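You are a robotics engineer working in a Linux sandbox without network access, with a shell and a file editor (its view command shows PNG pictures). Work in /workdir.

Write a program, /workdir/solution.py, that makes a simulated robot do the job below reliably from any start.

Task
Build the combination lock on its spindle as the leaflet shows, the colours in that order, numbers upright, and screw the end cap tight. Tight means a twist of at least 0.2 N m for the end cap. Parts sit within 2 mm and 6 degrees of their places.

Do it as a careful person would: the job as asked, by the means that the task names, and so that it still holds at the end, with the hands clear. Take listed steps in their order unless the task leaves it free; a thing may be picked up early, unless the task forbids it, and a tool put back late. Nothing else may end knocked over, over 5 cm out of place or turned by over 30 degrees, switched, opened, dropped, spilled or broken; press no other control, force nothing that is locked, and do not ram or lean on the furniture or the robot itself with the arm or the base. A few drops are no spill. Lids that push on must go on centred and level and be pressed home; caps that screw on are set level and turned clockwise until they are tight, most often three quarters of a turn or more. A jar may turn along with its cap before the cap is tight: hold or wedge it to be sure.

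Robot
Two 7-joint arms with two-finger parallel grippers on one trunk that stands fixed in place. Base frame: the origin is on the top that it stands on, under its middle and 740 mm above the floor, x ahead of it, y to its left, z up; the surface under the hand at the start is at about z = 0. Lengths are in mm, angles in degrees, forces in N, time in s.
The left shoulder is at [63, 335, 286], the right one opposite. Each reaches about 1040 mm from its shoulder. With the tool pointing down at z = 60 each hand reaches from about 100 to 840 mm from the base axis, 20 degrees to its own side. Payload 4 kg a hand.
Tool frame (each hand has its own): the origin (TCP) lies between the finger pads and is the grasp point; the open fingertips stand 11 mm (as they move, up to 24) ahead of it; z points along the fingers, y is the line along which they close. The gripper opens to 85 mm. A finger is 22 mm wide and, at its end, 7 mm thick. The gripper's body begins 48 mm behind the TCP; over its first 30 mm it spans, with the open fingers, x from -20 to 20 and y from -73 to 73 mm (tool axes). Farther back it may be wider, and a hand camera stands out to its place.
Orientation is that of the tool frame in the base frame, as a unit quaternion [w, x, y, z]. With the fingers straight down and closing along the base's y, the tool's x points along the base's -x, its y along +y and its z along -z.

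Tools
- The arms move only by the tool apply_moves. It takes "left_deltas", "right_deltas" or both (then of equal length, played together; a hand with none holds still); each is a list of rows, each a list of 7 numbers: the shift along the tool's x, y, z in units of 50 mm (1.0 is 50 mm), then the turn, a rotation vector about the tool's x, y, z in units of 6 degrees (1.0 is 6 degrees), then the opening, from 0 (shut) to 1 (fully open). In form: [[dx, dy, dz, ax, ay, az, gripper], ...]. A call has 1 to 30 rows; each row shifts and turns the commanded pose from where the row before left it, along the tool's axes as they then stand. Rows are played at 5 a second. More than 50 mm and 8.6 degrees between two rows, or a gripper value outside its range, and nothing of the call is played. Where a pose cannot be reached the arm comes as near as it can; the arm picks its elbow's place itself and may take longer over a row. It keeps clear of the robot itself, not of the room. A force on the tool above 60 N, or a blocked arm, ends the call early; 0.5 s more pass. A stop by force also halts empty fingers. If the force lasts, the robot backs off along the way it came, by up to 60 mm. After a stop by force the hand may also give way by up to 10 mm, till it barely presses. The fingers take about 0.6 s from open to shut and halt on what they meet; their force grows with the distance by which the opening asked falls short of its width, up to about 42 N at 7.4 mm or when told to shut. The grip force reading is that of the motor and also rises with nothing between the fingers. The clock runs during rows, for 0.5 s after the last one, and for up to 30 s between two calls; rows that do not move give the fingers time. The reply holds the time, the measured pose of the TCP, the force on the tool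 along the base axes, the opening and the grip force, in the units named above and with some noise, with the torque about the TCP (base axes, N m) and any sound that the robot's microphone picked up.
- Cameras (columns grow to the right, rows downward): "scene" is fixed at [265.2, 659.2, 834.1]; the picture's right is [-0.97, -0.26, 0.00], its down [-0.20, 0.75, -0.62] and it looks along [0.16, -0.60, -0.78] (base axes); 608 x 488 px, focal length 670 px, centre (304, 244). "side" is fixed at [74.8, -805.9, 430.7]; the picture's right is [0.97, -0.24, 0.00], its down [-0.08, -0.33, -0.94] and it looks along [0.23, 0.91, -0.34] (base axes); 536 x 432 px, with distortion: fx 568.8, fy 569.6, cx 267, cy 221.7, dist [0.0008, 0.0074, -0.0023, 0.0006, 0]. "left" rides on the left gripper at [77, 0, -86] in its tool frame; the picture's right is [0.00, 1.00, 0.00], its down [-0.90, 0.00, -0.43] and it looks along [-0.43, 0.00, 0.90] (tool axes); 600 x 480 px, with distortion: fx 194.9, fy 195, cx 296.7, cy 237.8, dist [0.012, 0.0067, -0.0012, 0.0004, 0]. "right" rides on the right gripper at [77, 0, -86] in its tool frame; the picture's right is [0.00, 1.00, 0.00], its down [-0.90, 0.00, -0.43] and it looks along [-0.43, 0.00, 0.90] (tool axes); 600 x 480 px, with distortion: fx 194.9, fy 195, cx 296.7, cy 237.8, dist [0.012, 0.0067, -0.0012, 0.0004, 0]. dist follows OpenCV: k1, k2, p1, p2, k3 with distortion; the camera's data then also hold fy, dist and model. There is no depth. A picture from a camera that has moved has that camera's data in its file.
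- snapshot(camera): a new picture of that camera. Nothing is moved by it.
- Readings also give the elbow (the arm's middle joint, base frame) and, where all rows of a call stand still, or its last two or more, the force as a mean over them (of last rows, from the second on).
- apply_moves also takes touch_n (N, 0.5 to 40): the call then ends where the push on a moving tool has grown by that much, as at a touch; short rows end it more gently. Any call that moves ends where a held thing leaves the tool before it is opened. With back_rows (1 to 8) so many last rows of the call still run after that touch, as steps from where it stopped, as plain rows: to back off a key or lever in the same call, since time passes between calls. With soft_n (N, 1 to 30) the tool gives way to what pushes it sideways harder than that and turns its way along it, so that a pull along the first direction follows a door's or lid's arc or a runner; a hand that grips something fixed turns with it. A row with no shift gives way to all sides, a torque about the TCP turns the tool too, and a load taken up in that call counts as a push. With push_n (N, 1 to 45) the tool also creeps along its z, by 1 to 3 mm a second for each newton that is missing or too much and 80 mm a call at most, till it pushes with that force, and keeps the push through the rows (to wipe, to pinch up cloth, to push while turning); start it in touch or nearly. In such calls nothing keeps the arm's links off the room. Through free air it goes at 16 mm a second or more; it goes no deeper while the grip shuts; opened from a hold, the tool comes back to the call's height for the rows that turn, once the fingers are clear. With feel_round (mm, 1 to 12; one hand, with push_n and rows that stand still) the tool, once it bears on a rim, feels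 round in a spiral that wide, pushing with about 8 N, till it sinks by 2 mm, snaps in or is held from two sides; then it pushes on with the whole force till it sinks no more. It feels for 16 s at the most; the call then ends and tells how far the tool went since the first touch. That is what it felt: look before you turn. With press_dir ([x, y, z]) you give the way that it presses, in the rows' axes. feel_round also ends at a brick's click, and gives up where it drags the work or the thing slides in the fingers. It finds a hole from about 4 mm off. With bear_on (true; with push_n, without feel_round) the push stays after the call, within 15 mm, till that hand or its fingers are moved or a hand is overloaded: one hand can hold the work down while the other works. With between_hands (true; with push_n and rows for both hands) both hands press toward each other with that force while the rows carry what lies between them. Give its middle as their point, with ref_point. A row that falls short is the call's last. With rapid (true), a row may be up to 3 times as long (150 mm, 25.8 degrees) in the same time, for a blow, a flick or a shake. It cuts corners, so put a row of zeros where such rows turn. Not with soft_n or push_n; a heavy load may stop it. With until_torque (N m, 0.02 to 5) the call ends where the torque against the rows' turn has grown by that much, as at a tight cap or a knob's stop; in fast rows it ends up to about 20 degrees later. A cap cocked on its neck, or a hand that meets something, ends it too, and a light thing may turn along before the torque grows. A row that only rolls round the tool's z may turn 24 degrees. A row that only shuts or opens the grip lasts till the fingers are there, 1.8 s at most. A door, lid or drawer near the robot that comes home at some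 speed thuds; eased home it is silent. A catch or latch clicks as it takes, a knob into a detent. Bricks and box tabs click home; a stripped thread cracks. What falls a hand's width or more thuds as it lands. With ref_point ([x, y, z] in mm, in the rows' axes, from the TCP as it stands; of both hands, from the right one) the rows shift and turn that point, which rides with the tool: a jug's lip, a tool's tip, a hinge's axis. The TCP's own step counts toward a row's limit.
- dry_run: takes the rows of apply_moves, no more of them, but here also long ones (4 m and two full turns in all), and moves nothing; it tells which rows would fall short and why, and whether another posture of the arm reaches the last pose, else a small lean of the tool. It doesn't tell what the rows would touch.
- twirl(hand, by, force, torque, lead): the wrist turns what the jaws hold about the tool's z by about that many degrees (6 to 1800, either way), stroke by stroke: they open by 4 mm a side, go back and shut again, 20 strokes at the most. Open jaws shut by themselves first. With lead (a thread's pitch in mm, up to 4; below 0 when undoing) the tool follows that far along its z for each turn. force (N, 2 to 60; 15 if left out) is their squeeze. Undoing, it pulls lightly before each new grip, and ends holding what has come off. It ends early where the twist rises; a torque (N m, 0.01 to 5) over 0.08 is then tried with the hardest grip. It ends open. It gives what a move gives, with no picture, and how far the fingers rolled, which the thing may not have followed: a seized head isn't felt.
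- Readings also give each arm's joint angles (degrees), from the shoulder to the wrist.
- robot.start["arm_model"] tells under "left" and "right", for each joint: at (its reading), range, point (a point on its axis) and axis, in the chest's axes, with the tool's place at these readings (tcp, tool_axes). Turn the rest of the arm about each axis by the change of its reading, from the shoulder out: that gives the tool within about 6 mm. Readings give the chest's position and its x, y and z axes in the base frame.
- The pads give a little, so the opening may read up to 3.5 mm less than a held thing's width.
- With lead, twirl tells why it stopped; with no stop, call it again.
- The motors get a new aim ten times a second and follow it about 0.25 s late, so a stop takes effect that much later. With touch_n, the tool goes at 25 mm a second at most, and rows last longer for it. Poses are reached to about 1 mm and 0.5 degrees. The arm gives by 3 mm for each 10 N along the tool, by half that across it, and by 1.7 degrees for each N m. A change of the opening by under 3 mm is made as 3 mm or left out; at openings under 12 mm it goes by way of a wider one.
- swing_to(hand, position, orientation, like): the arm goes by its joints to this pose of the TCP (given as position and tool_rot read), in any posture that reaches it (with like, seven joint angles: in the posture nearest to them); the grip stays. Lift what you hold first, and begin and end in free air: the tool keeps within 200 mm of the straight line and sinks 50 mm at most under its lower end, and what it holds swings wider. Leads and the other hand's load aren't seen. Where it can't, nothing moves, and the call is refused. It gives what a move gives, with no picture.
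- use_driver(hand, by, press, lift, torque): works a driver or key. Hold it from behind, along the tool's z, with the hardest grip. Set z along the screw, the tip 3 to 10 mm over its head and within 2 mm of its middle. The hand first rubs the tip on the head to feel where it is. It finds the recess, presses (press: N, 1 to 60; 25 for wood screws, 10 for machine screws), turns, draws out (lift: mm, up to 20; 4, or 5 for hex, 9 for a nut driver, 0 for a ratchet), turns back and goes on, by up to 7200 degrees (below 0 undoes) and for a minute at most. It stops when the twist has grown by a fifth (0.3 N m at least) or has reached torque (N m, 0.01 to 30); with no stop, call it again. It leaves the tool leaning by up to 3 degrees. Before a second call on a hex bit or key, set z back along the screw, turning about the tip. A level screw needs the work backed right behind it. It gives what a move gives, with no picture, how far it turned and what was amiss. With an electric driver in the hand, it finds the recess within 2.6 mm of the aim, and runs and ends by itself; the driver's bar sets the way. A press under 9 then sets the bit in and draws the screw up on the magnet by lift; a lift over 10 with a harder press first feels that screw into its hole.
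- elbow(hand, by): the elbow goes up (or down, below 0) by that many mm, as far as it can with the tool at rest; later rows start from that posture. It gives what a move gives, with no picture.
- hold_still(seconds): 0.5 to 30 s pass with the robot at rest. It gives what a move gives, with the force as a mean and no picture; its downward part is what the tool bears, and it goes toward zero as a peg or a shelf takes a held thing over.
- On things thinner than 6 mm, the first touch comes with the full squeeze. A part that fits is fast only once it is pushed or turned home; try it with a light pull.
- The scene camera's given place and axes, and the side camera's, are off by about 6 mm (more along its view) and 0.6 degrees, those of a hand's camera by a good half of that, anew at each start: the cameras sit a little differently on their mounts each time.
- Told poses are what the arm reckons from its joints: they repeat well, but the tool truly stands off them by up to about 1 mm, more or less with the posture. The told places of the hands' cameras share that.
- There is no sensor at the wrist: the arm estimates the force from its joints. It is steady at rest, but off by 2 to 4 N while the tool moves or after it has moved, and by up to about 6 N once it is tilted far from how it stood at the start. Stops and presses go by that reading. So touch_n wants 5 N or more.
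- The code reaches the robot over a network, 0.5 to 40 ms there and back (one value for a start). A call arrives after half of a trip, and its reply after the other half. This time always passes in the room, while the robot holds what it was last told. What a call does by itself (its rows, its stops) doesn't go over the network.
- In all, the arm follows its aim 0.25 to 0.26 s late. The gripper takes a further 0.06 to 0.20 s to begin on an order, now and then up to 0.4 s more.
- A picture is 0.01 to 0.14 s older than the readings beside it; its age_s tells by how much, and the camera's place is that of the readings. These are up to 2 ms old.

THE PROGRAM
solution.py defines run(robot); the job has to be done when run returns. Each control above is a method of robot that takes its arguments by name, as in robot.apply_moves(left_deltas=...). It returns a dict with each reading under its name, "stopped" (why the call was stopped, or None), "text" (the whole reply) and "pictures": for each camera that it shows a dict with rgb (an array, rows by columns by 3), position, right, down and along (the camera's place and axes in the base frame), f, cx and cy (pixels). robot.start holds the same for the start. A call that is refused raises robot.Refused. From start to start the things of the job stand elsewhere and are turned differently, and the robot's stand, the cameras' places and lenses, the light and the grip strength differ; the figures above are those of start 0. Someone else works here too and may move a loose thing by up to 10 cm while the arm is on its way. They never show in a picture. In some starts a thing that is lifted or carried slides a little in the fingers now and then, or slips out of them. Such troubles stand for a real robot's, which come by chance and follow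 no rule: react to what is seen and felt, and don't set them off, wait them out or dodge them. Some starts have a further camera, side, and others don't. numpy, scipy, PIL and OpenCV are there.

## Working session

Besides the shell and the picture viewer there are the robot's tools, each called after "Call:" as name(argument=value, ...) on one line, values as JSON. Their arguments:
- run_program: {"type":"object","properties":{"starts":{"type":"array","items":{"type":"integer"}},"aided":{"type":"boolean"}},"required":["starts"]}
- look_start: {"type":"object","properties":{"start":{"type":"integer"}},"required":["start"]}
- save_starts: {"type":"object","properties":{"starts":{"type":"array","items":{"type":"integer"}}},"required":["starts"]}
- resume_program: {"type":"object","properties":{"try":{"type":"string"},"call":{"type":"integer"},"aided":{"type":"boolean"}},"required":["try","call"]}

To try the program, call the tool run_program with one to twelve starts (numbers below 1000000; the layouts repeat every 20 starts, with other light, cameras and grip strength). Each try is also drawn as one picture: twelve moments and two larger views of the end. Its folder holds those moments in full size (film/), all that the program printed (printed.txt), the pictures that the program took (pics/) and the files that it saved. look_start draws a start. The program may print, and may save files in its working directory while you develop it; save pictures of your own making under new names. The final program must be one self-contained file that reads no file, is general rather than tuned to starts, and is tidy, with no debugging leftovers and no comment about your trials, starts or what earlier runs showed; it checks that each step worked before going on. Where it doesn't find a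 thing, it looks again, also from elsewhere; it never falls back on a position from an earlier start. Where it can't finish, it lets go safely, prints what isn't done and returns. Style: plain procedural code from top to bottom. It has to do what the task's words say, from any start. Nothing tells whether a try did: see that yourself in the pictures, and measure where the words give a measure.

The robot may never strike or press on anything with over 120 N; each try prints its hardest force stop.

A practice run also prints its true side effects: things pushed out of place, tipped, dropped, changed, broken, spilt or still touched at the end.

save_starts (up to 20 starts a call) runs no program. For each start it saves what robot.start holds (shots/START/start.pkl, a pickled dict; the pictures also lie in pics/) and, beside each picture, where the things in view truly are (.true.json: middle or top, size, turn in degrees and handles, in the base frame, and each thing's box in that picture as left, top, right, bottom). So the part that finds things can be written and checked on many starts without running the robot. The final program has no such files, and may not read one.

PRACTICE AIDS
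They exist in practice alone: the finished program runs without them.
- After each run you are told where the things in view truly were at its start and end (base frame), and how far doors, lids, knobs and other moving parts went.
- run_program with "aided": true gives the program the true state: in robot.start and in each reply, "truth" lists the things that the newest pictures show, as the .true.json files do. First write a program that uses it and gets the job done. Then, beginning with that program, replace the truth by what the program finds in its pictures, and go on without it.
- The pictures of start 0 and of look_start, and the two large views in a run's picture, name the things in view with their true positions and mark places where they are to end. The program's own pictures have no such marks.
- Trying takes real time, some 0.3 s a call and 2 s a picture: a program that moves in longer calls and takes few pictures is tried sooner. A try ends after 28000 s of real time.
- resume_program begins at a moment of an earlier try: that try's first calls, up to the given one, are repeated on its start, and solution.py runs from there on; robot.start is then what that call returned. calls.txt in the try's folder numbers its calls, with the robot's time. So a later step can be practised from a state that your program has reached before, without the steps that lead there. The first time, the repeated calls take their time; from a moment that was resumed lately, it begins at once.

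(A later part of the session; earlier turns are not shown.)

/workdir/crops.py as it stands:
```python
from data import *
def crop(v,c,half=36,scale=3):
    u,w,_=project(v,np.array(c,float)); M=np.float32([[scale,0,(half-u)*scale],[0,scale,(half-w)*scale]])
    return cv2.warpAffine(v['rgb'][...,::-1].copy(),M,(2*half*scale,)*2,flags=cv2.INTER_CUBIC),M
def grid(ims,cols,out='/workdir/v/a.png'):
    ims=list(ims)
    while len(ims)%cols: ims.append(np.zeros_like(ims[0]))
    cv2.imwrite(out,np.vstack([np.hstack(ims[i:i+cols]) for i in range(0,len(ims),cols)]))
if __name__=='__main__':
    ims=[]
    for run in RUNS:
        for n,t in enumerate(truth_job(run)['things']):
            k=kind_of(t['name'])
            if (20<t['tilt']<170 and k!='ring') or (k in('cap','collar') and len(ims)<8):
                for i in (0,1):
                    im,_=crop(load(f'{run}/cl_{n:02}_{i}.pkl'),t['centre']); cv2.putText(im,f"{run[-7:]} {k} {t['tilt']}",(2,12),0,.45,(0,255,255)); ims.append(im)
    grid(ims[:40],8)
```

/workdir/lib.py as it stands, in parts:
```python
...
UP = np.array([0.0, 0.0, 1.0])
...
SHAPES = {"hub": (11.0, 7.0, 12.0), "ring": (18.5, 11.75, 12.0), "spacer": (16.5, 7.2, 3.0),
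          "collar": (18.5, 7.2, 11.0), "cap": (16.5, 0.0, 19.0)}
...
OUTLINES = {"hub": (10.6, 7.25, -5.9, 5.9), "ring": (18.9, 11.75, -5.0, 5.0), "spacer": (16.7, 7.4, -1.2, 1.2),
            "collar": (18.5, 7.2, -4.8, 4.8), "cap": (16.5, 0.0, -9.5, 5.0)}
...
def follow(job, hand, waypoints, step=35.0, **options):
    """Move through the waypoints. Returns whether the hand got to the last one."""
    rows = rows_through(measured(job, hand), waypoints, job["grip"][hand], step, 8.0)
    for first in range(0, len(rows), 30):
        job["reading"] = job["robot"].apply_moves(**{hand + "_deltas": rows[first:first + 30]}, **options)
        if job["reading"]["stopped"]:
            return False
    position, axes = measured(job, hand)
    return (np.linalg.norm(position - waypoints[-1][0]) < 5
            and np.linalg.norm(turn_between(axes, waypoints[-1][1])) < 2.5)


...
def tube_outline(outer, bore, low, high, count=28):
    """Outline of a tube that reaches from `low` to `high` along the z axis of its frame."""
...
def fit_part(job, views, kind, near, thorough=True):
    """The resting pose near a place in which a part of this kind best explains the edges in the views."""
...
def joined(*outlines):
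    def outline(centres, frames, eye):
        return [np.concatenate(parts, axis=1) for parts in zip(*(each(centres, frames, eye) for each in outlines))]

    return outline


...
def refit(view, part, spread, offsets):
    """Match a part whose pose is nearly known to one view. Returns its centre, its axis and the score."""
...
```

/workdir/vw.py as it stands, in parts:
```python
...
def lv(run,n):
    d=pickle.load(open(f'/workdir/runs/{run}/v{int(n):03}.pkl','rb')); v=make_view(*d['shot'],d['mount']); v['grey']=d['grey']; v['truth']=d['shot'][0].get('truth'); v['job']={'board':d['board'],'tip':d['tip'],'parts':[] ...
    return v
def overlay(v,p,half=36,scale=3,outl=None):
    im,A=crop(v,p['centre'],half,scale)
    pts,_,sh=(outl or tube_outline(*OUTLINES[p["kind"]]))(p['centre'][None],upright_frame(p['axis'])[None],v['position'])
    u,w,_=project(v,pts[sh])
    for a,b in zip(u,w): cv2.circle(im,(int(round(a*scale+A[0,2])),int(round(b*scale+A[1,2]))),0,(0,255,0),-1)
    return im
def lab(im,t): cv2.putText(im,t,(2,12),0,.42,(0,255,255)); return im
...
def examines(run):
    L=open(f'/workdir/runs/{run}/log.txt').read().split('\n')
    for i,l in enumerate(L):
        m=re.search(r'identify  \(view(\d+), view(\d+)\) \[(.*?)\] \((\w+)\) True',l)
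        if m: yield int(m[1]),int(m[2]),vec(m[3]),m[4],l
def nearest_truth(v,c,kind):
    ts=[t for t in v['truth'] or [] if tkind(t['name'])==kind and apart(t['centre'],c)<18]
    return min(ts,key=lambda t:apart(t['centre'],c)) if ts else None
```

```bash
cd /workdir && for s in 13 16 12; do echo "#### $s"; grep -vE 'identify|refit|< take|< set_down|   <' runs/017_start$s/log.txt | sed -E 's/the force on the tool changed by as much as was asked[^|]*/touch /; s/stopped in row [0-9]+ \((left|right) hand\): //; s/apply_moves //' | grep -v 'plan_grasp' | cut -c1-175 | head -75; done
```

```text
#### 13
   0.0 survey (call 0)
   5.9 !! call 1 swing_to left:  | [429.7 560.2 349.3] F [0.9, 0.8, 0.9] open 85.1 
  44.2   mounts ([-1.87 -2.58 -0.64 -0.05 -0.03  0.02], [ 1.25  2.02  4.01 -0.09  0.01  0.1 ]) (0.92, 0.93) tip [285.4 -81.3 139.3]
  44.2 ==== red
 100.7 examine  right <red [ 202.  -117.9   12.1] tilt 158 s 0.64> ([ 198.4  -111.42   37.79], h115/l-40) = True
 100.7 > take  <red [ 202.  -117.9   12.1] tilt 158 s 0.64> <plan right [ 205.3 -118.4   34.2] h-10/l-24 direct False ll 134 s 28>
 108.6 > set_down  right <red [ 202.  -117.9   12.1] tilt 158 s 0.64> [ 5.86  0.   21.51] 134.38
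 119.3   !! call 76 right: touch | [411.5 -83.7  38.3] F [-0.9, 0.0, 1.7] open 37.3 
 128.4 TRUTH new red number ring [414.0, -106.0, 27.0] tilt 90
 130.0 examine  right <red [ 413.1 -102.8   26.3] tilt 91 s 0.27> ([ 420.28 -107.     46.33], h-69/l-32) = True
 130.0 > take  <red [ 413.1 -102.8   26.3] tilt 91 s 0.27> <plan right [ 416.4 -106.1   45.2] h-45/l-32 direct False ll 59 s 40>
 154.8 TRUTH new red number ring [424.0, -116.0, 27.0] tilt 90
 158.2 examine  right <red [ 413.1 -102.8   26.3] tilt 91 s 0.27> ([ 418.64 -108.39   44.54], h135/l40) = False
 158.2 survey (call 115)
 191.0   mounts ([-1.87 -2.58 -0.64 -0.05 -0.03  0.02], [ 1.25  2.02  4.01 -0.09  0.01  0.1 ]) (0.92, 0.93) tip [285.4 -81.3 139.3]
 239.8 examine  right <red [ 424.8 -116.9   26.1] tilt 91 s 0.50> ([ 421.5  -124.48   47.34], h-109/l-30) = True
 239.8 > take  <red [ 424.8 -116.9   26.1] tilt 91 s 0.50> <plan right [ 422.4 -123.8   45. ] h-110/l-30 direct False ll 61 s 33>
 256.1 > set_down  right <red [ 424.8 -116.9   26.1] tilt 91 s 0.50> [ 3.1   0.   20.05] 60.90
 273.5 TRUTH new red number ring [434.0, -172.0, 15.0] tilt 180
 277.0 examine  right <red [ 435.3 -172.9   15.5] tilt 0 s 0.65> ([ 427.45 -170.54   38.28], h-60/l33) = True
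 283.2 uprightness view30 <red [ 435.4 -171.8   15.4] tilt 0 s 0.65> = -0.17
 286.9 uprightness view31 <red [ 435.  -172.8   15.4] tilt 0 s 0.65> = -0.11
 286.9 is_upside_down  right <red [ 435.3 -172.9   15.5] tilt 0 s 0.65> ([ 431.88 -169.53   38.75], h-45/l33) = True
 293.1 examine  right <red [ 435.4 -172.3   15.2] tilt 180 s 0.69> ([ 433.24 -180.52   38.16], h-105/l-40) = True
 293.1 > take  <red [ 435.4 -172.3   15.2] tilt 180 s 0.69> <plan right [ 433.4 -179.9   37.9] h-105/l-40 direct False ll 140 s 39>
 305.5 > set_down  right <red [ 435.4 -172.3   15.2] tilt 180 s 0.69> [ 8.57  0.   22.43] 140.00
 316.8   !! call 234 right: touch | [ 424.4 -153.    35.5] F [-2.1, -1.3, 2.1] open 37.3 
 326.2 TRUTH new red number ring [429.0, -174.0, 27.0] tilt 90
 327.9 examine  right <red [ 435.  -174.9   27. ] tilt 89 s 0.28> ([ 431.36 -179.42   46.33], h-75/l-32) = True
 327.9 > take  <red [ 435.  -174.9   27. ] tilt 89 s 0.28> <plan right [ 435.2 -179.6   45.8] h-88/l-32 direct False ll 57 s 42>
 339.2 > set_down  right <red [ 435.  -174.9   27. ] tilt 89 s 0.28> [ 6.04  0.   18.44] 56.58
 355.4 TRUTH new red number ring [429.0, -171.0, 15.0] tilt 0
 358.8 examine  right <red [ 429.9 -172.8   15.6] tilt 0 s 0.68> ([ 427.97 -171.14   38.28], h-60/l33) = True
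 363.0 uprightness view40 <red [ 430.1 -171.8   15.5] tilt 0 s 0.68> = 0.26
 363.0 is_upside_down  right <red [ 429.9 -172.8   15.6] tilt 0 s 0.68> ([ 427.5  -168.66   38.84], h-60/l33) = False
 363.0 > take  <red [ 429.9 -172.8   15.6] tilt 0 s 0.68> <plan right [ 427.5 -168.7   38.8] h-60/l33 direct True ll 33 s 55>
 371.5 > set_down  right <red [ 429.9 -172.8   15.6] tilt 0 s 0.68> [-8.65  0.   22.14] 33.00
 376.1   !! call 291 right: touch | [ 415.8 -171.2   38.4] F [-1.0, 0.6, 1.0] open 36.8 
 378.3 ==== cap
 385.1 TRUTH new red number ring [419.0, -174.0, 15.0] tilt 0
 386.9 examine  right <cap [ 373.  -255.2   19.3] tilt 180 s 0.62> ([ 376.38 -264.64   38.82], h-65/l-40) = True
 386.9 > take  <cap [ 373.  -255.2   19.3] tilt 180 s 0.62> <plan right [ 377.7 -261.8   38.7] h-55/l-40 direct False ll 140 s 42>
 394.9 > set_down  right <cap [ 373.  -255.2   19.3] tilt 180 s 0.62> [ 6.32  0.   20.07] 140.00
 406.7   !! call 320 right: touch | [ 428.9 -214.8   34.5] F [-2.1, -0.1, 1.1] open 33.1 
 416.3 TRUTH new end cap [427.0, -235.0, 25.0] tilt 90
 418.0 examine  right <cap [ 428.2 -238.4   24.7] tilt 90 s 0.38> ([ 430.99 -239.     44.61], h-85/l-32) = True
 418.0 > take  <cap [ 428.2 -238.4   24.7] tilt 90 s 0.38> <plan right [ 428.5 -243.3   43.8] h-86/l-32 direct False ll 58 s 42>
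 429.1 > set_down  right <cap [ 428.2 -238.4   24.7] tilt 90 s 0.38> [ 6.04  0.   18.76] 58.19
 445.9 TRUTH new end cap [430.0, -230.0, 19.0] tilt 180
 447.4 examine  right <cap [ 431.9 -230.1   19.3] tilt 0 s 0.48> ([ 430.26 -234.26   36.32], h-135/l0) = True
 447.4 > take  <cap [ 431.9 -230.1   19.3] tilt 0 s 0.48> <plan right [ 431.9 -230.1   37.1] h-120/l0 direct True ll 0 s 56>
 453.7 > set_down  right <cap [ 431.9 -230.1   19.3] tilt 0 s 0.48> [ 0.    0.   17.82] 0.00
 458.4   !! call 371 right: touch | [ 419.1 -234.2   36.4] F [0.9, -0.6, -0.1] open 33.1 
 462.1 TRUTH new end cap [419.0, -234.0, 19.0] tilt 180
 462.1 FLIPVIEW 51 cap [ 419.1 -234.3   18.5]
 463.7 FLIPVIEW 52 cap [ 419.1 -234.3   18.5]
 467.6 FLIPVIEW 53 cap [ 419.1 -234.3   18.5]
 472.9 TRUTH new green number ring [373.0, -216.0, 15.0] tilt 0
 472.9 FLIPVIEW 54 cap [ 419.1 -234.3   18.5]
 472.9 ==== collar
 478.8 examine  right <collar [ 448.6 -295.9   14.6] tilt 180 s 0.68> ([ 445.81 -305.08   39.08], h-105/l-40) = True
 478.8 > take  <collar [ 448.6 -295.9   14.6] tilt 180 s 0.68> <plan right [ 450.7 -303.5   37.8] h-75/l-40 direct False ll 140 s 35>
 490.7 > set_down  right <collar [ 448.6 -295.9   14.6] tilt 180 s 0.68> [ 8.89  0.   22.82] 140.00
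 501.2   !! call 415 right: touch | [377.  -79.9  36.5] F [-1.5, 0.0, 0.8] open 36.8 
 511.8 TRUTH new reset collar [378.0, -102.0, 27.0] tilt 90
 513.6 examine  right <collar [ 378.7 -102.    26.5] tilt 91 s 0.29> ([ 384.17 -106.78   46.33], h-75/l-32) = True
 513.6 > take  <collar [ 378.7 -102.    26.5] tilt 91 s 0.29> <plan right [ 379.1 -106.6   45.4] h-85/l-32 direct False ll 59 s 42>
 524.8 > set_down  right <collar [ 378.7 -102.    26.5] tilt 91 s 0.29> [ 6.04  0.   18.44] 59.08
 542.0 TRUTH new reset collar [381.0, -99.0, 15.0] tilt 180
 546.0 examine  right <collar [ 382.4 -100.2   14.5] tilt 0 s 0.68> ([379.2  -99.17  38.28], h-45/l33) = True
 546.0 > take  <collar [ 382.4 -100.2   14.5] tilt 0 s 0.68> <plan right [379.1 -96.8  38.3] h-45/l33 direct True ll 33 s 51>
 556.8 > set_down  right <collar [ 382.4 -100.2   14.5] tilt 0 s 0.68> [-8.93  0.   22.56] 33.00
 569.5 FLIPVIEW 64 collar [ 382.9 -102.1   14.5]
 573.1 FLIPVIEW 65 collar [ 382.9 -102.1   14.5]
 575.4 FLIPVIEW 66 collar [ 382.9 -102.1   14.5]
#### 16
   0.0 survey (call 0)
   6.2 !! call 1 swing_to right:  | [ 430.2 -560.6  350.3] F [-0.6, 0.7, -1.1] open 85.3 
  42.5   mounts ([-2.99  0.13  3.72 -0.11  0.03  0.11], [ 2.02 -4.09 -1.95  0.07 -0.03 -0.18]) (0.90, 0.93) tip [ 285.3 -128.4  138.2]
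  42.5 ==== red
  83.7 examine  right <red [ 254.9 -243.5   14.8] tilt 180 s 0.77> ([ 254.31 -235.72   37.1 ], h105/l-40) = True
  83.7 > take  <red [ 254.9 -243.5   14.8] tilt 180 s 0.77> <plan right [ 259.4 -249.9   37.5] h-55/l-40 direct False ll 140 s 39>
  93.6 > set_down  right <red [ 254.9 -243.5   14.8] tilt 180 s 0.77> [ 8.57 -0.   22.43] 140.00
 114.8 TRUTH new red number ring [416.0, -219.0, 27.0] tilt 90
 116.5 examine  right <red [ 417.1 -218.8   26.1] tilt 90 s 0.42> ([ 418.85 -224.12   46.33], h-85/l-32) = True
 116.5 > take  <red [ 417.1 -218.8   26.1] tilt 90 s 0.42> <plan right [ 417.1 -223.5   44.9] h-90/l-32 direct False ll 58 s 42>
 127.7 > set_down  right <red [ 417.1 -218.8   26.1] tilt 90 s 0.42> [ 6.04 -0.   18.44] 57.59
 144.7 TRUTH new red number ring [418.0, -216.0, 15.0] tilt 180
 146.3 examine  right <red [ 418.2 -215.4   15.9] tilt 0 s 0.76> ([ 416.6  -214.85   38.28], h-75/l33) = True
 151.7 uprightness view17 <red [ 418.8 -215.1   15.9] tilt 0 s 0.76> = -0.14
 157.6 uprightness view18 <red [ 418.1 -215.3   15.9] tilt 0 s 0.76> = -0.21
 157.6 is_upside_down  right <red [ 418.2 -215.4   15.9] tilt 0 s 0.76> ([ 416.99 -210.81   39.21], h-75/l33) = True
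 171.1 examine  right <red [ 418.5 -215.1   15. ] tilt 180 s 0.69> ([ 421.56 -222.57   38.62], h-65/l-40) = True
 171.1 > take  <red [ 418.5 -215.1   15. ] tilt 180 s 0.69> <plan right [ 421.9 -222.2   37.7] h-65/l-40 direct False ll 140 s 39>
 180.6 > set_down  right <red [ 418.5 -215.1   15. ] tilt 180 s 0.69> [ 8.57 -0.   22.43] 140.00
 190.8   !! call 154 right: touch | [ 420.3 -196.2   35.4] F [-1.4, 0.1, 2.7] open 37.1 
 200.9 examine  right <red [ 419.6 -218.4   25.7] tilt 92 s 0.52> ([ 417.77 -223.46   46.33], h-95/l-32) = True
 200.9 > take  <red [ 419.6 -218.4   25.7] tilt 92 s 0.52> <plan right [ 419.  -226.2   43.9] h-95/l-40 direct False ll 52 s 42>
 214.8 > set_down  right <red [ 419.6 -218.4   25.7] tilt 92 s 0.52> [ 5.67 -0.   18.98] 52.44
 232.6 TRUTH new red number ring [418.0, -217.0, 15.0] tilt 0
 234.2 examine  right <red [ 418.5 -215.    15.4] tilt 0 s 0.78> ([ 417.16 -214.11   38.28], h-75/l33) = True
 238.5 uprightness view27 <red [ 418.4 -214.6   15.5] tilt 0 s 0.78> = 0.20
 238.5 is_upside_down  right <red [ 418.5 -215.    15.4] tilt 0 s 0.78> ([ 417.21 -210.4    38.71], h-75/l33) = False
 238.5 > take  <red [ 418.5 -215.    15.4] tilt 0 s 0.78> <plan right [ 417.2 -210.4   38.7] h-75/l33 direct True ll 33 s 55>
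 247.2 > set_down  right <red [ 418.5 -215.    15.4] tilt 0 s 0.78> [-8.65  0.   22.14] 33.00
 251.9   !! call 212 right: touch | [ 417.8 -214.2   38.4] F [0.3, 2.3, 1.2] open 37.1 
 254.1 ==== cap
 265.2 examine  right <cap [ 342.3 -118.2   19.2] tilt 180 s 0.59> ([ 348.96 -124.51   38.27], h-45/l-40) = True
 265.2 > take  <cap [ 342.3 -118.2   19.2] tilt 180 s 0.59> <plan right [ 348.  -123.9   38.6] h-45/l-40 direct False ll 140 s 42>
 275.5 > set_down  right <cap [ 342.3 -118.2   19.2] tilt 180 s 0.59> [ 6.32 -0.   20.07] 140.00
 286.5   !! call 240 right: touch | [ 435.8 -259.1   38.1] F [0.8, 2.0, 3.8] open 32.5 
 296.5 TRUTH new end cap [426.0, -278.0, 25.0] tilt 90
 298.2 examine  right <cap [ 426.2 -277.6   26. ] tilt 92 s 0.37> ([ 429.54 -282.49   44.61], h-105/l-32) = True
 298.2 > take  <cap [ 426.2 -277.6   26. ] tilt 92 s 0.37> <plan right [ 426.1 -282.5   45.1] h-91/l-32 direct False ll 60 s 42>
 328.9 examine  right <cap [ 425.1 -277.6   24.8] tilt 90 s 0.37> ([ 426.11 -282.46   45.1 ], h89/l32) = True
 328.9 > take  <cap [ 425.1 -277.6   24.8] tilt 90 s 0.37> <plan right [ 425.2 -282.5   43.9] h91/l32 direct False ll -58 s 32>
 350.6 examine  right <cap [ 425.7 -277.3   25.6] tilt 91 s 0.37> ([ 428.82 -285.24   42.08], h-64/l-48) = True
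 350.6 > take  <cap [ 425.7 -277.3   25.6] tilt 91 s 0.37> <plan right [ 430.5 -288.2   43.8] h-66/l-42 direct False ll 50 s 29>
 371.3 examine  right <cap [ 420.9 -277.2   25.7] tilt 92 s 0.45> ([ 425.01 -278.67   44.78], h-116/l-30) = True
 371.3 > take  <cap [ 420.9 -277.2   25.7] tilt 92 s 0.45> <plan right [ 420.2 -278.5   44.9] h-117/l-30 direct False ll 62 s 23>
 394.3 examine  right <cap [ 417.3 -280.2   26.3] tilt 87 s 0.58> ([ 420.87 -277.2    42.53], h-134/l0) = True
 394.3 > take  <cap [ 417.3 -280.2   26.3] tilt 87 s 0.58> <plan right [ 417.3 -280.2   43.1] h-140/l0 direct False ll 87 s 15>
 403.6 > set_down  right <cap [ 417.3 -280.2   26.3] tilt 87 s 0.58> [ 0.    0.   16.82] 86.78
 412.3   !! call 360 right: touch | [ 435.2 -278.6   39.1] F [0.6, 1.2, 2.6] open 33.1 
 418.8 TRUTH new end cap [434.0, -280.0, 19.0] tilt 180
 420.4 examine  right <cap [ 427.8 -285.9   25.5] tilt 87 s 0.29> ([ 430.61 -290.63   36.32], h-135/l0) = True
 420.4 > take  <cap [ 427.8 -285.9   25.5] tilt 87 s 0.29> <plan right [ 427.4 -277.8   44. ] h93/l-40 direct False ll 47 s 26>
 443.6 examine  right <cap [ 430.9 -281.7   24.8] tilt 90 s 0.31> ([ 428.39 -284.47   44.73], h68/l-30) = True
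 443.6 > take  <cap [ 430.9 -281.7   24.8] tilt 90 s 0.31> <plan right [ 433.3 -279.1   44.1] h48/l-24 direct False ll 66 s 21>
 453.6 > set_down  right <cap [ 430.9 -281.7   24.8] tilt 90 s 0.31> [ 4.62  0.   19.05] 65.53
 463.8   !! call 406 right: touch | [ 436.4 -295.6   33.9] F [-1.0, 1.4, 0.3] open 33.6 
 471.7 examine  right <cap [ 428.3 -283.5   25.3] tilt 90 s 0.34> ([ 430.86 -278.92   36.32], h150/l0) = True
 471.7 > take  <cap [ 428.3 -283.5   25.3] tilt 90 s 0.34> <plan right [ 425.9 -280.9   44.6] h133/l-24 direct False ll 66 s 20>
 508.5 examine  left <cap [ 425.  -279.2   24.9] tilt 89 s 0.32> ([ 417.96 -277.54   43.47], h150/l-42) = True
 508.5 > take  <cap [ 425.  -279.2   24.9] tilt 89 s 0.32> <plan left [ 426.  -267.7   42.2] h-95/l48 direct False ll -41 s 15>
 545.1 examine  right <cap [ 425.4 -279.3   26.1] tilt 91 s 0.38> ([ 425.49 -277.75   44.15], h70/l-30) = True
 545.1 > take  <cap [ 425.4 -279.3   26.1] tilt 91 s 0.38> <plan right [ 426.  -277.9   45.3] h68/l-30 direct False ll 61 s 13>
 556.1 > set_down  right <cap [ 425.4 -279.3   26.1] tilt 91 s 0.38> [ 8.3  -0.   17.37] 60.68
 590.4 TRUTH new end cap [296.0, 73.0, 19.0] tilt 0
 592.5 TRUTH new end cap [343.0, 57.0, 19.0] tilt 0
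 592.5 examine  left <cap [287.2  69.5  18.5] tilt 0 s 0.38> ([287.19  69.52  36.32], h-75/l0) = False
 592.5 survey (call 514)
 628.1   mounts ([-2.99  0.13  3.72 -0.11  0.03  0.11], [ 2.02 -4.09 -1.95  0.07 -0.03 -0.18]) (0.90, 0.93) tip [ 285.3 -128.4  138.2]
 674.9 examine  left <cap [342.9  57.3  18.3] tilt 0 s 0.64> ([342.93  59.53  36.64], h-75/l0) = True
 674.9 > take  <cap [342.9  57.3  18.3] tilt 0 s 0.64> <plan left [342.9  57.3  36.1] h-90/l0 direct True ll 0 s 56>
 683.4 > set_down  left <cap [342.9  57.3  18.3] tilt 0 s 0.64> [-0.   -0.   17.82] 0.00
 692.4 TRUTH new end cap [286.0, 44.0, 19.0] tilt 0
 692.4 FLIPVIEW 75 cap [286.5  45.3  18.5]
 695.8 FLIPVIEW 76 cap [286.5  45.3  18.5]
 698.0 FLIPVIEW 77 cap [286.5  45.3  18.5]
 700.5 FLIPVIEW 78 cap [286.5  45.3  18.5]
#### 12
   0.0 survey (call 0)
  10.2 !! call 1 swing_to left:  | [429.9 560.4 349.9] F [-0.7, -0.4, -0.4] open 85.2 
  45.1   mounts ([-0.53  0.69 -4.16 -0.07  0.01  0.16], [ 0.95 -1.32 -0.34 -0.06  0.    0.  ]) (0.92, 0.92) tip [285.3  19.5 138.6]
  45.1 ==== red
  97.0 examine  right <red [231.5  53.9  15.6] tilt 180 s 0.72> ([223.53  56.82  37.62], h165/l-40) = True
  97.0 > take  <red [231.5  53.9  15.6] tilt 180 s 0.72> <plan right [223.9  56.   38.3] h165/l-40 direct False ll 140 s 37>
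 109.6 > set_down  right <red [231.5  53.9  15.6] tilt 180 s 0.72> [ 8.57  0.   22.43] 140.00
 127.8 TRUTH new red number ring [374.0, 5.0, 27.0] tilt 90
 129.9 examine  right <red [373.6   4.4  24.1] tilt 88 s 0.33> ([368.78   2.26  46.14], h125/l-16) = True
 129.9 > take  <red [373.6   4.4  24.1] tilt 88 s 0.33> <plan right [374.9   3.1  42.8] h136/l-16 direct False ll 72 s 32>
 139.6 > set_down  right <red [373.6   4.4  24.1] tilt 88 s 0.33> [ 6.91  0.   17.41] 71.60
 171.8 TRUTH new red number ring [352.0, 79.0, 15.0] tilt 180
 173.4 examine  left <red [350.7  80.   17.5] tilt 15 s 0.27> ([349.26  87.73  38.28], h-135/l33) = True
 173.4 > take  <red [350.7  80.   17.5] tilt 15 s 0.27> <plan left [353.3  88.2  38.7] h73/l-32 direct False ll -47 s 36>
 193.9   !! call 141 left: the held thing left the tool; the commanded pose is now the measu | [354.8  90.   56. ] F [-0.6, 0.7, -0.6] open 0.0 
 212.0 TRUTH new red number ring [340.0, 79.0, 15.0] tilt 180
 213.6 examine  left <red [350.7  80.   17.5] tilt 15 s 0.27> ([352.12  84.41  41.66], h-107/l32) = False
 213.6 survey (call 161)
 247.0   mounts ([-0.53  0.69 -4.16 -0.07  0.01  0.16], [ 0.95 -1.32 -0.34 -0.06  0.    0.  ]) (0.92, 0.92) tip [285.3  19.5 138.6]
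 297.2 examine  left <red [340.1  78.9  15. ] tilt 0 s 0.73> ([343.39  81.88  38.46], h-135/l33) = True
 299.8 uprightness view30 <red [340.   79.3  15. ] tilt 0 s 0.73> = -0.19
 303.3 uprightness view31 <red [340.   79.4  15. ] tilt 0 s 0.73> = -0.10
 303.3 is_upside_down  left <red [340.1  78.9  15. ] tilt 0 s 0.73> ([343.53  82.33  38.26], h-135/l33) = True
 314.7 examine  left <red [340.1  79.4  14.9] tilt 180 s 0.75> ([345.69  73.38  37.8 ], h-45/l-40) = True
 314.7 > take  <red [340.1  79.4  14.9] tilt 180 s 0.75> <plan left [345.7  73.9  37.8] h-45/l-40 direct False ll 140 s 35>
 324.9 > set_down  left <red [340.1  79.4  14.9] tilt 180 s 0.75> [ 8.68  0.   22.57] 140.00
 348.3 examine  left <red [372.6  -2.5  27.9] tilt 90 s 0.56> ([367.11  -2.69  46.33], h-135/l-32) = True
 348.3 > take  <red [372.6  -2.5  27.9] tilt 90 s 0.56> <plan left [367.   -8.   46.1] h-135/l-40 direct False ll 50 s 37>
 356.6 > set_down  left <red [372.6  -2.5  27.9] tilt 90 s 0.56> [ 5.67  0.   18.98] 50.08
 389.0 TRUTH new red number ring [357.0, -35.0, 15.0] tilt 0
 390.6 examine  right <red [357.3 -36.8  15.6] tilt 0 s 0.74> ([359.51 -39.23  38.28], h120/l33) = True
 392.8 uprightness view40 <red [357.1 -36.3  15.5] tilt 0 s 0.74> = 0.17
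 392.8 is_upside_down  right <red [357.3 -36.8  15.6] tilt 0 s 0.74> ([359.74 -41.    38.83], h120/l33) = False
 392.8 > take  <red [357.3 -36.8  15.6] tilt 0 s 0.74> <plan right [359.7 -41.   38.8] h120/l33 direct True ll 33 s 53>
 403.2 > set_down  right <red [357.3 -36.8  15.6] tilt 0 s 0.74> [-8.65  0.   22.14] 33.00
 408.1   !! call 323 right: touch | [348.1 -51.8  38.2] F [0.1, -0.5, 1.1] open 37.2 
 411.1 ==== cap
 420.3 TRUTH new red number ring [347.0, -48.0, 15.0] tilt 0
 422.5 examine  right <cap [ 342.7 -128.1   19.4] tilt 180 s 0.62> ([ 343.37 -119.75   37.71], h85/l-40) = True
 422.5 > take  <cap [ 342.7 -128.1   19.4] tilt 180 s 0.62> <plan right [ 343.4 -120.1   38.8] h85/l-40 direct False ll 140 s 42>
 431.7 > set_down  right <cap [ 342.7 -128.1   19.4] tilt 180 s 0.62> [ 6.32 -0.   20.07] 140.00
 450.4 TRUTH new end cap [428.0, 1.0, 25.0] tilt 90
 452.0 examine  right <cap [429.5   0.6  25.1] tilt 90 s 0.29> ([427.68   4.7   44.61], h116/l-32) = True
 452.0 > take  <cap [429.5   0.6  25.1] tilt 90 s 0.29> <plan right [426.1   4.1  44.2] h134/l-32 direct False ll 58 s 34>
 483.9 examine  right <cap [429.5   0.6  25.1] tilt 90 s 0.29> ([421.54   8.92  42.41], h-46/l48) = False
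 483.9 survey (call 390)
 531.8   mounts ([-0.53  0.69 -4.16 -0.07  0.01  0.16], [ 0.95 -1.32 -0.34 -0.06  0.    0.  ]) (0.92, 0.92) tip [285.3  19.5 138.6]
 531.8 survey (call 435)
 598.3   mounts ([-0.53  0.69 -4.16 -0.07  0.01  0.16], [ 0.95 -1.32 -0.34 -0.06  0.    0.  ]) (0.92, 0.92) tip [285.3  19.5 138.6]
 598.3 survey (call 474)
 661.6   mounts ([-0.53  0.69 -4.16 -0.07  0.01  0.16], [ 0.95 -1.32 -0.34 -0.06  0.    0.  ]) (0.92, 0.92) tip [285.3  19.5 138.6]
 708.6 examine  left <cap [525.3 -79.8  14.8] tilt 90 s 0.29> ([511.91 -75.02  40.  ], h0/l48) = True
 708.6 survey (call 522)
 754.3   mounts ([-0.53  0.69 -4.16 -0.07  0.01  0.16], [ 0.95 -1.32 -0.34 -0.06  0.    0.  ]) (0.92, 0.92) tip [285.3  19.5 138.6]
 754.3 survey (call 564)
 820.9   mounts ([-0.53  0.69 -4.16 -0.07  0.01  0.16], [ 0.95 -1.32 -0.34 -0.06  0.    0.  ]) (0.92, 0.92) tip [285.3  19.5 138.6]
 820.9 survey (call 603)
 887.5   mounts ([-0.53  0.69 -4.16 -0.07  0.01  0.16], [ 0.95 -1.32 -0.34 -0.06  0.    0.  ]) (0.92, 0.92) tip [285.3  19.5 138.6]
 943.5 examine  left <cap [532.7 -81.7  15. ] tilt 90 s 0.29> ([511.82 -81.06  38.61], h-0/l48) = True
 943.5 survey (call 661)
 988.8   mounts ([-0.53  0.69 -4.16 -0.07  0.01  0.16], [ 0.95 -1.32 -0.34 -0.06  0.    0.  ]) (0.92, 0.92) tip [285.3  19.5 138.6]
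 988.8 survey (call 704)
1054.2   mounts ([-0.53  0.69 -4.16 -0.07  0.01  0.16], [ 0.95 -1.32 -0.34 -0.06  0.    0.  ]) (0.92, 0.92) tip [285.3  19.5 138.6]
1054.2 survey (call 742)
1117.8   mounts ([-0.53  0.69 -4.16 -0.07  0.01  0.16], [ 0.95 -1.32 -0.34 -0.06  0.    0.  ]) (0.92, 0.92) tip [285.3  19.5 138.6]
1176.7 examine  left <cap [532.7 -81.5  15. ] tilt 91 s 0.28> ([511.7  -81.57  38.78], h0/l48) = True
1176.7 survey (call 800)
1221.3   mounts ([-0.53  0.69 -4.16 -0.07  0.01  0.16], [ 0.95 -1.32 -0.34 -0.06  0.    0.  ]) (0.92, 0.92) tip [285.3  19.5 138.6]
1221.3 survey (call 842)
1285.3   mounts ([-0.53  0.69 -4.16 -0.07  0.01  0.16], [ 0.95 -1.32 -0.34 -0.06  0.    0.  ]) (0.92, 0.92) tip [285.3  19.5 138.6]
1285.3 survey (call 879)
1349.3   mounts ([-0.53  0.69 -4.16 -0.07  0.01  0.16], [ 0.95 -1.32 -0.34 -0.06  0.    0.  ]) (0.92, 0.92) tip [285.3  19.5 138.6]
1349.3 survey (call 916)
1415.5   mounts ([-0.53  0.69 -4.16 -0.07  0.01  0.16], [ 0.95 -1.32 -0.34 -0.06  0.    0.  ]) (0.92, 0.92) tip [285.3  19.5 138.6]
1415.5 the cap could not be found or picked up
```

```bash
cd /workdir && cat > an41.py <<'E'
from vw import *
def cases(runs,cond):
    for run in runs:
        for a,b,c,kind,l in examines(run):
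            vs=[lv(run,a),lv(run,b)]; t=nearest_truth(vs[1],c,kind)
            if t and cond(t,kind): yield run,vs,c,kind,t
RUNS17=['017_start13','017_start16','017_start12']
if __name__=='__main__':
    ims=[]
    for run,vs,c,kind,t in cases(RUNS17,lambda t,k:t['tilt']>60 and (t['tilt']<120 or k=='cap')):
        p=fit_part(vs[0]['job'],vs,kind,c,True)
        for v in vs: ims.append(lab(overlay(v,p,34,3),f"{run[9:]}:{v['n']} {kind} T{t['tilt']} s{p['score']:.2f}"))
    print(t)
    grid(ims[:48],8)
E
python3 an41.py
```

```text
{'name': 'reset collar', 'centre': [384.0, -4.0, 27.0], 'size': [37.0, 37.0, 11.0], 'yaw': -36.0, 'tilt': 90, 'foot_top_z': [5.0, 49.0]}
```

View /workdir/v/a.png

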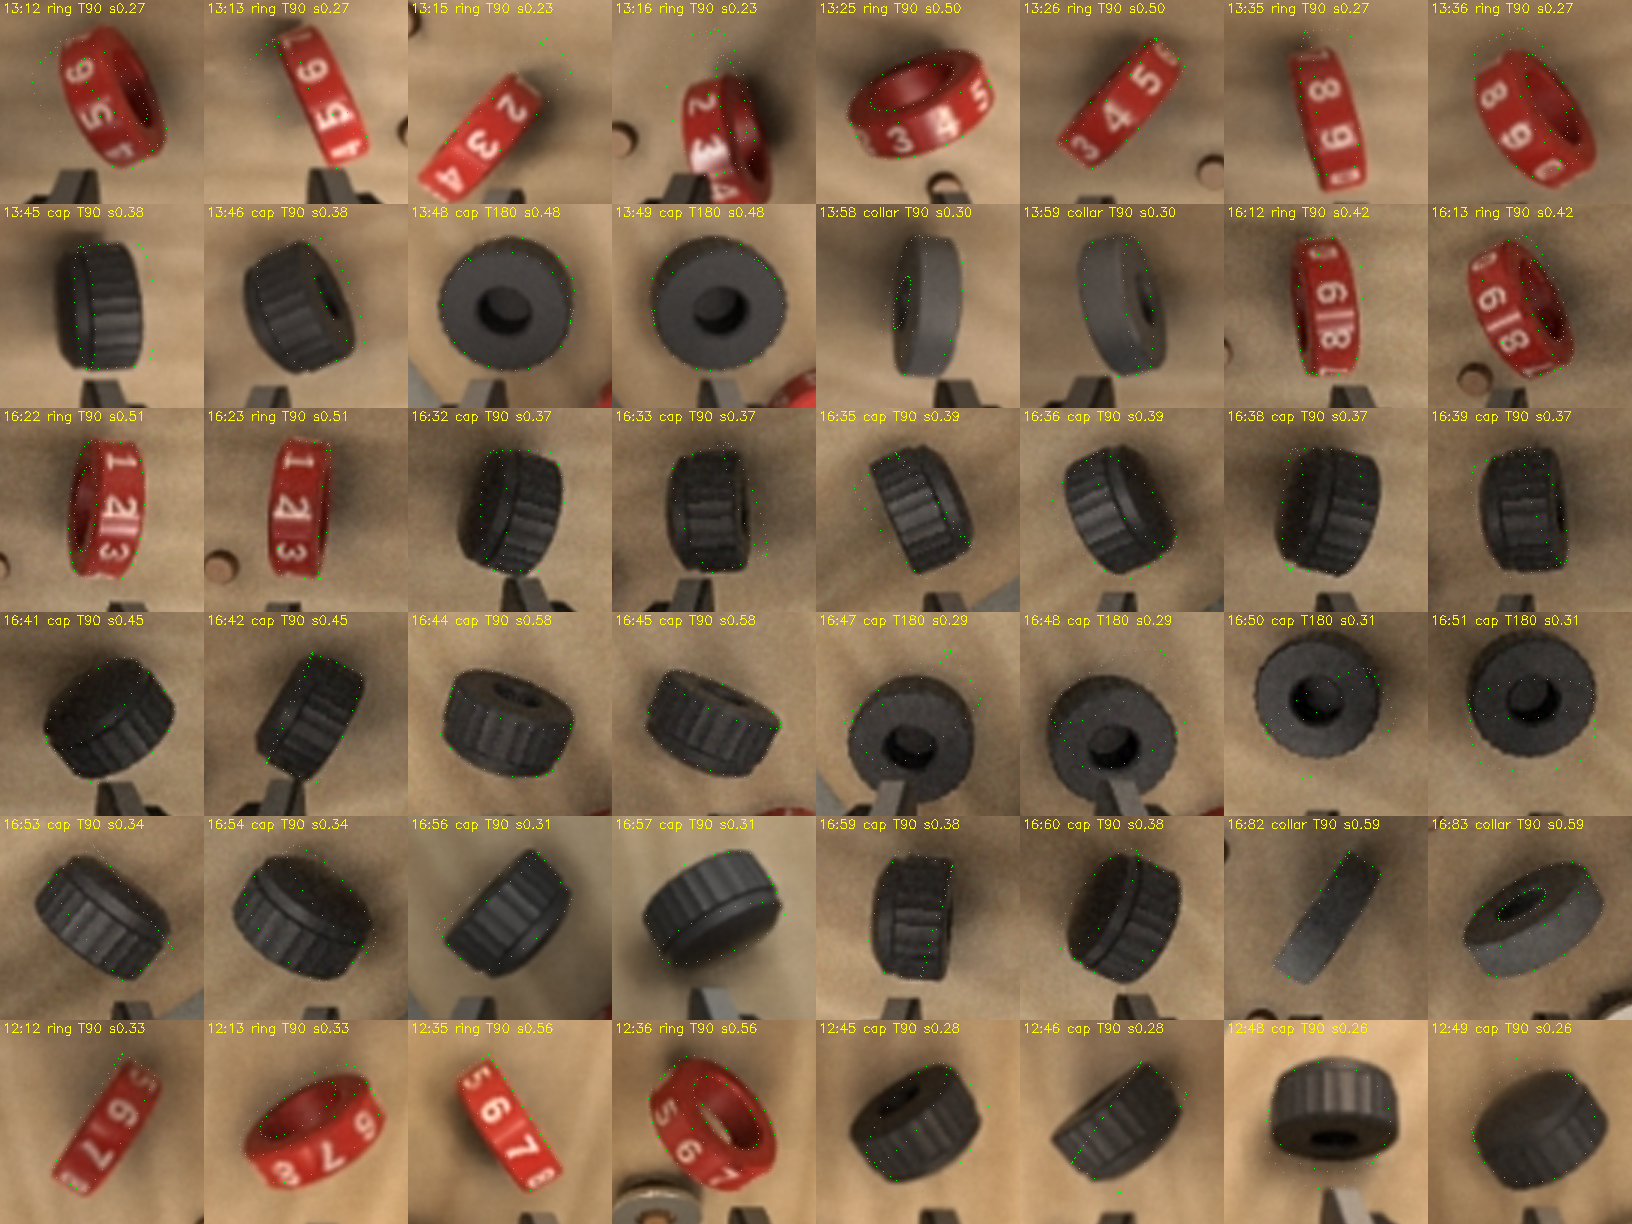

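```bash
cd /workdir && cat > an42.py <<'E'
from vw import *
ims=[]
for run,ns,kind,ax in (('017_start13',(51,52,53,54),'cap',-UP),('017_start16',(75,76,77,78),'cap',UP),('017_start13',(64,65,66,67),'collar',-UP)):
    for n in ns:
        v=lv(run,n); t=[t for t in v['truth'] if kind in t['name']][0]
        p={'kind':kind,'centre':np.array(t['centre'],float),'axis':ax}; p['centre'][2]=9+SHAPES[kind][2]/2
        c,_,s=refit(v,p,(1.5,1.5,.05,.1,.1,.1),[np.zeros(3)]); p['centre']=c
        o=joined(tube_outline(*OUTLINES['cap']),tube_outline(15,0,9.49,9.5),tube_outline(6,0,-9.5,-9.49)) if kind=='cap' else None
        ims.append(lab(overlay(v,p,42,5,o),f'{n} s{s:.2f}'))
grid(ims,4)
E
python3 an42.py
```

```text
(no output)
```

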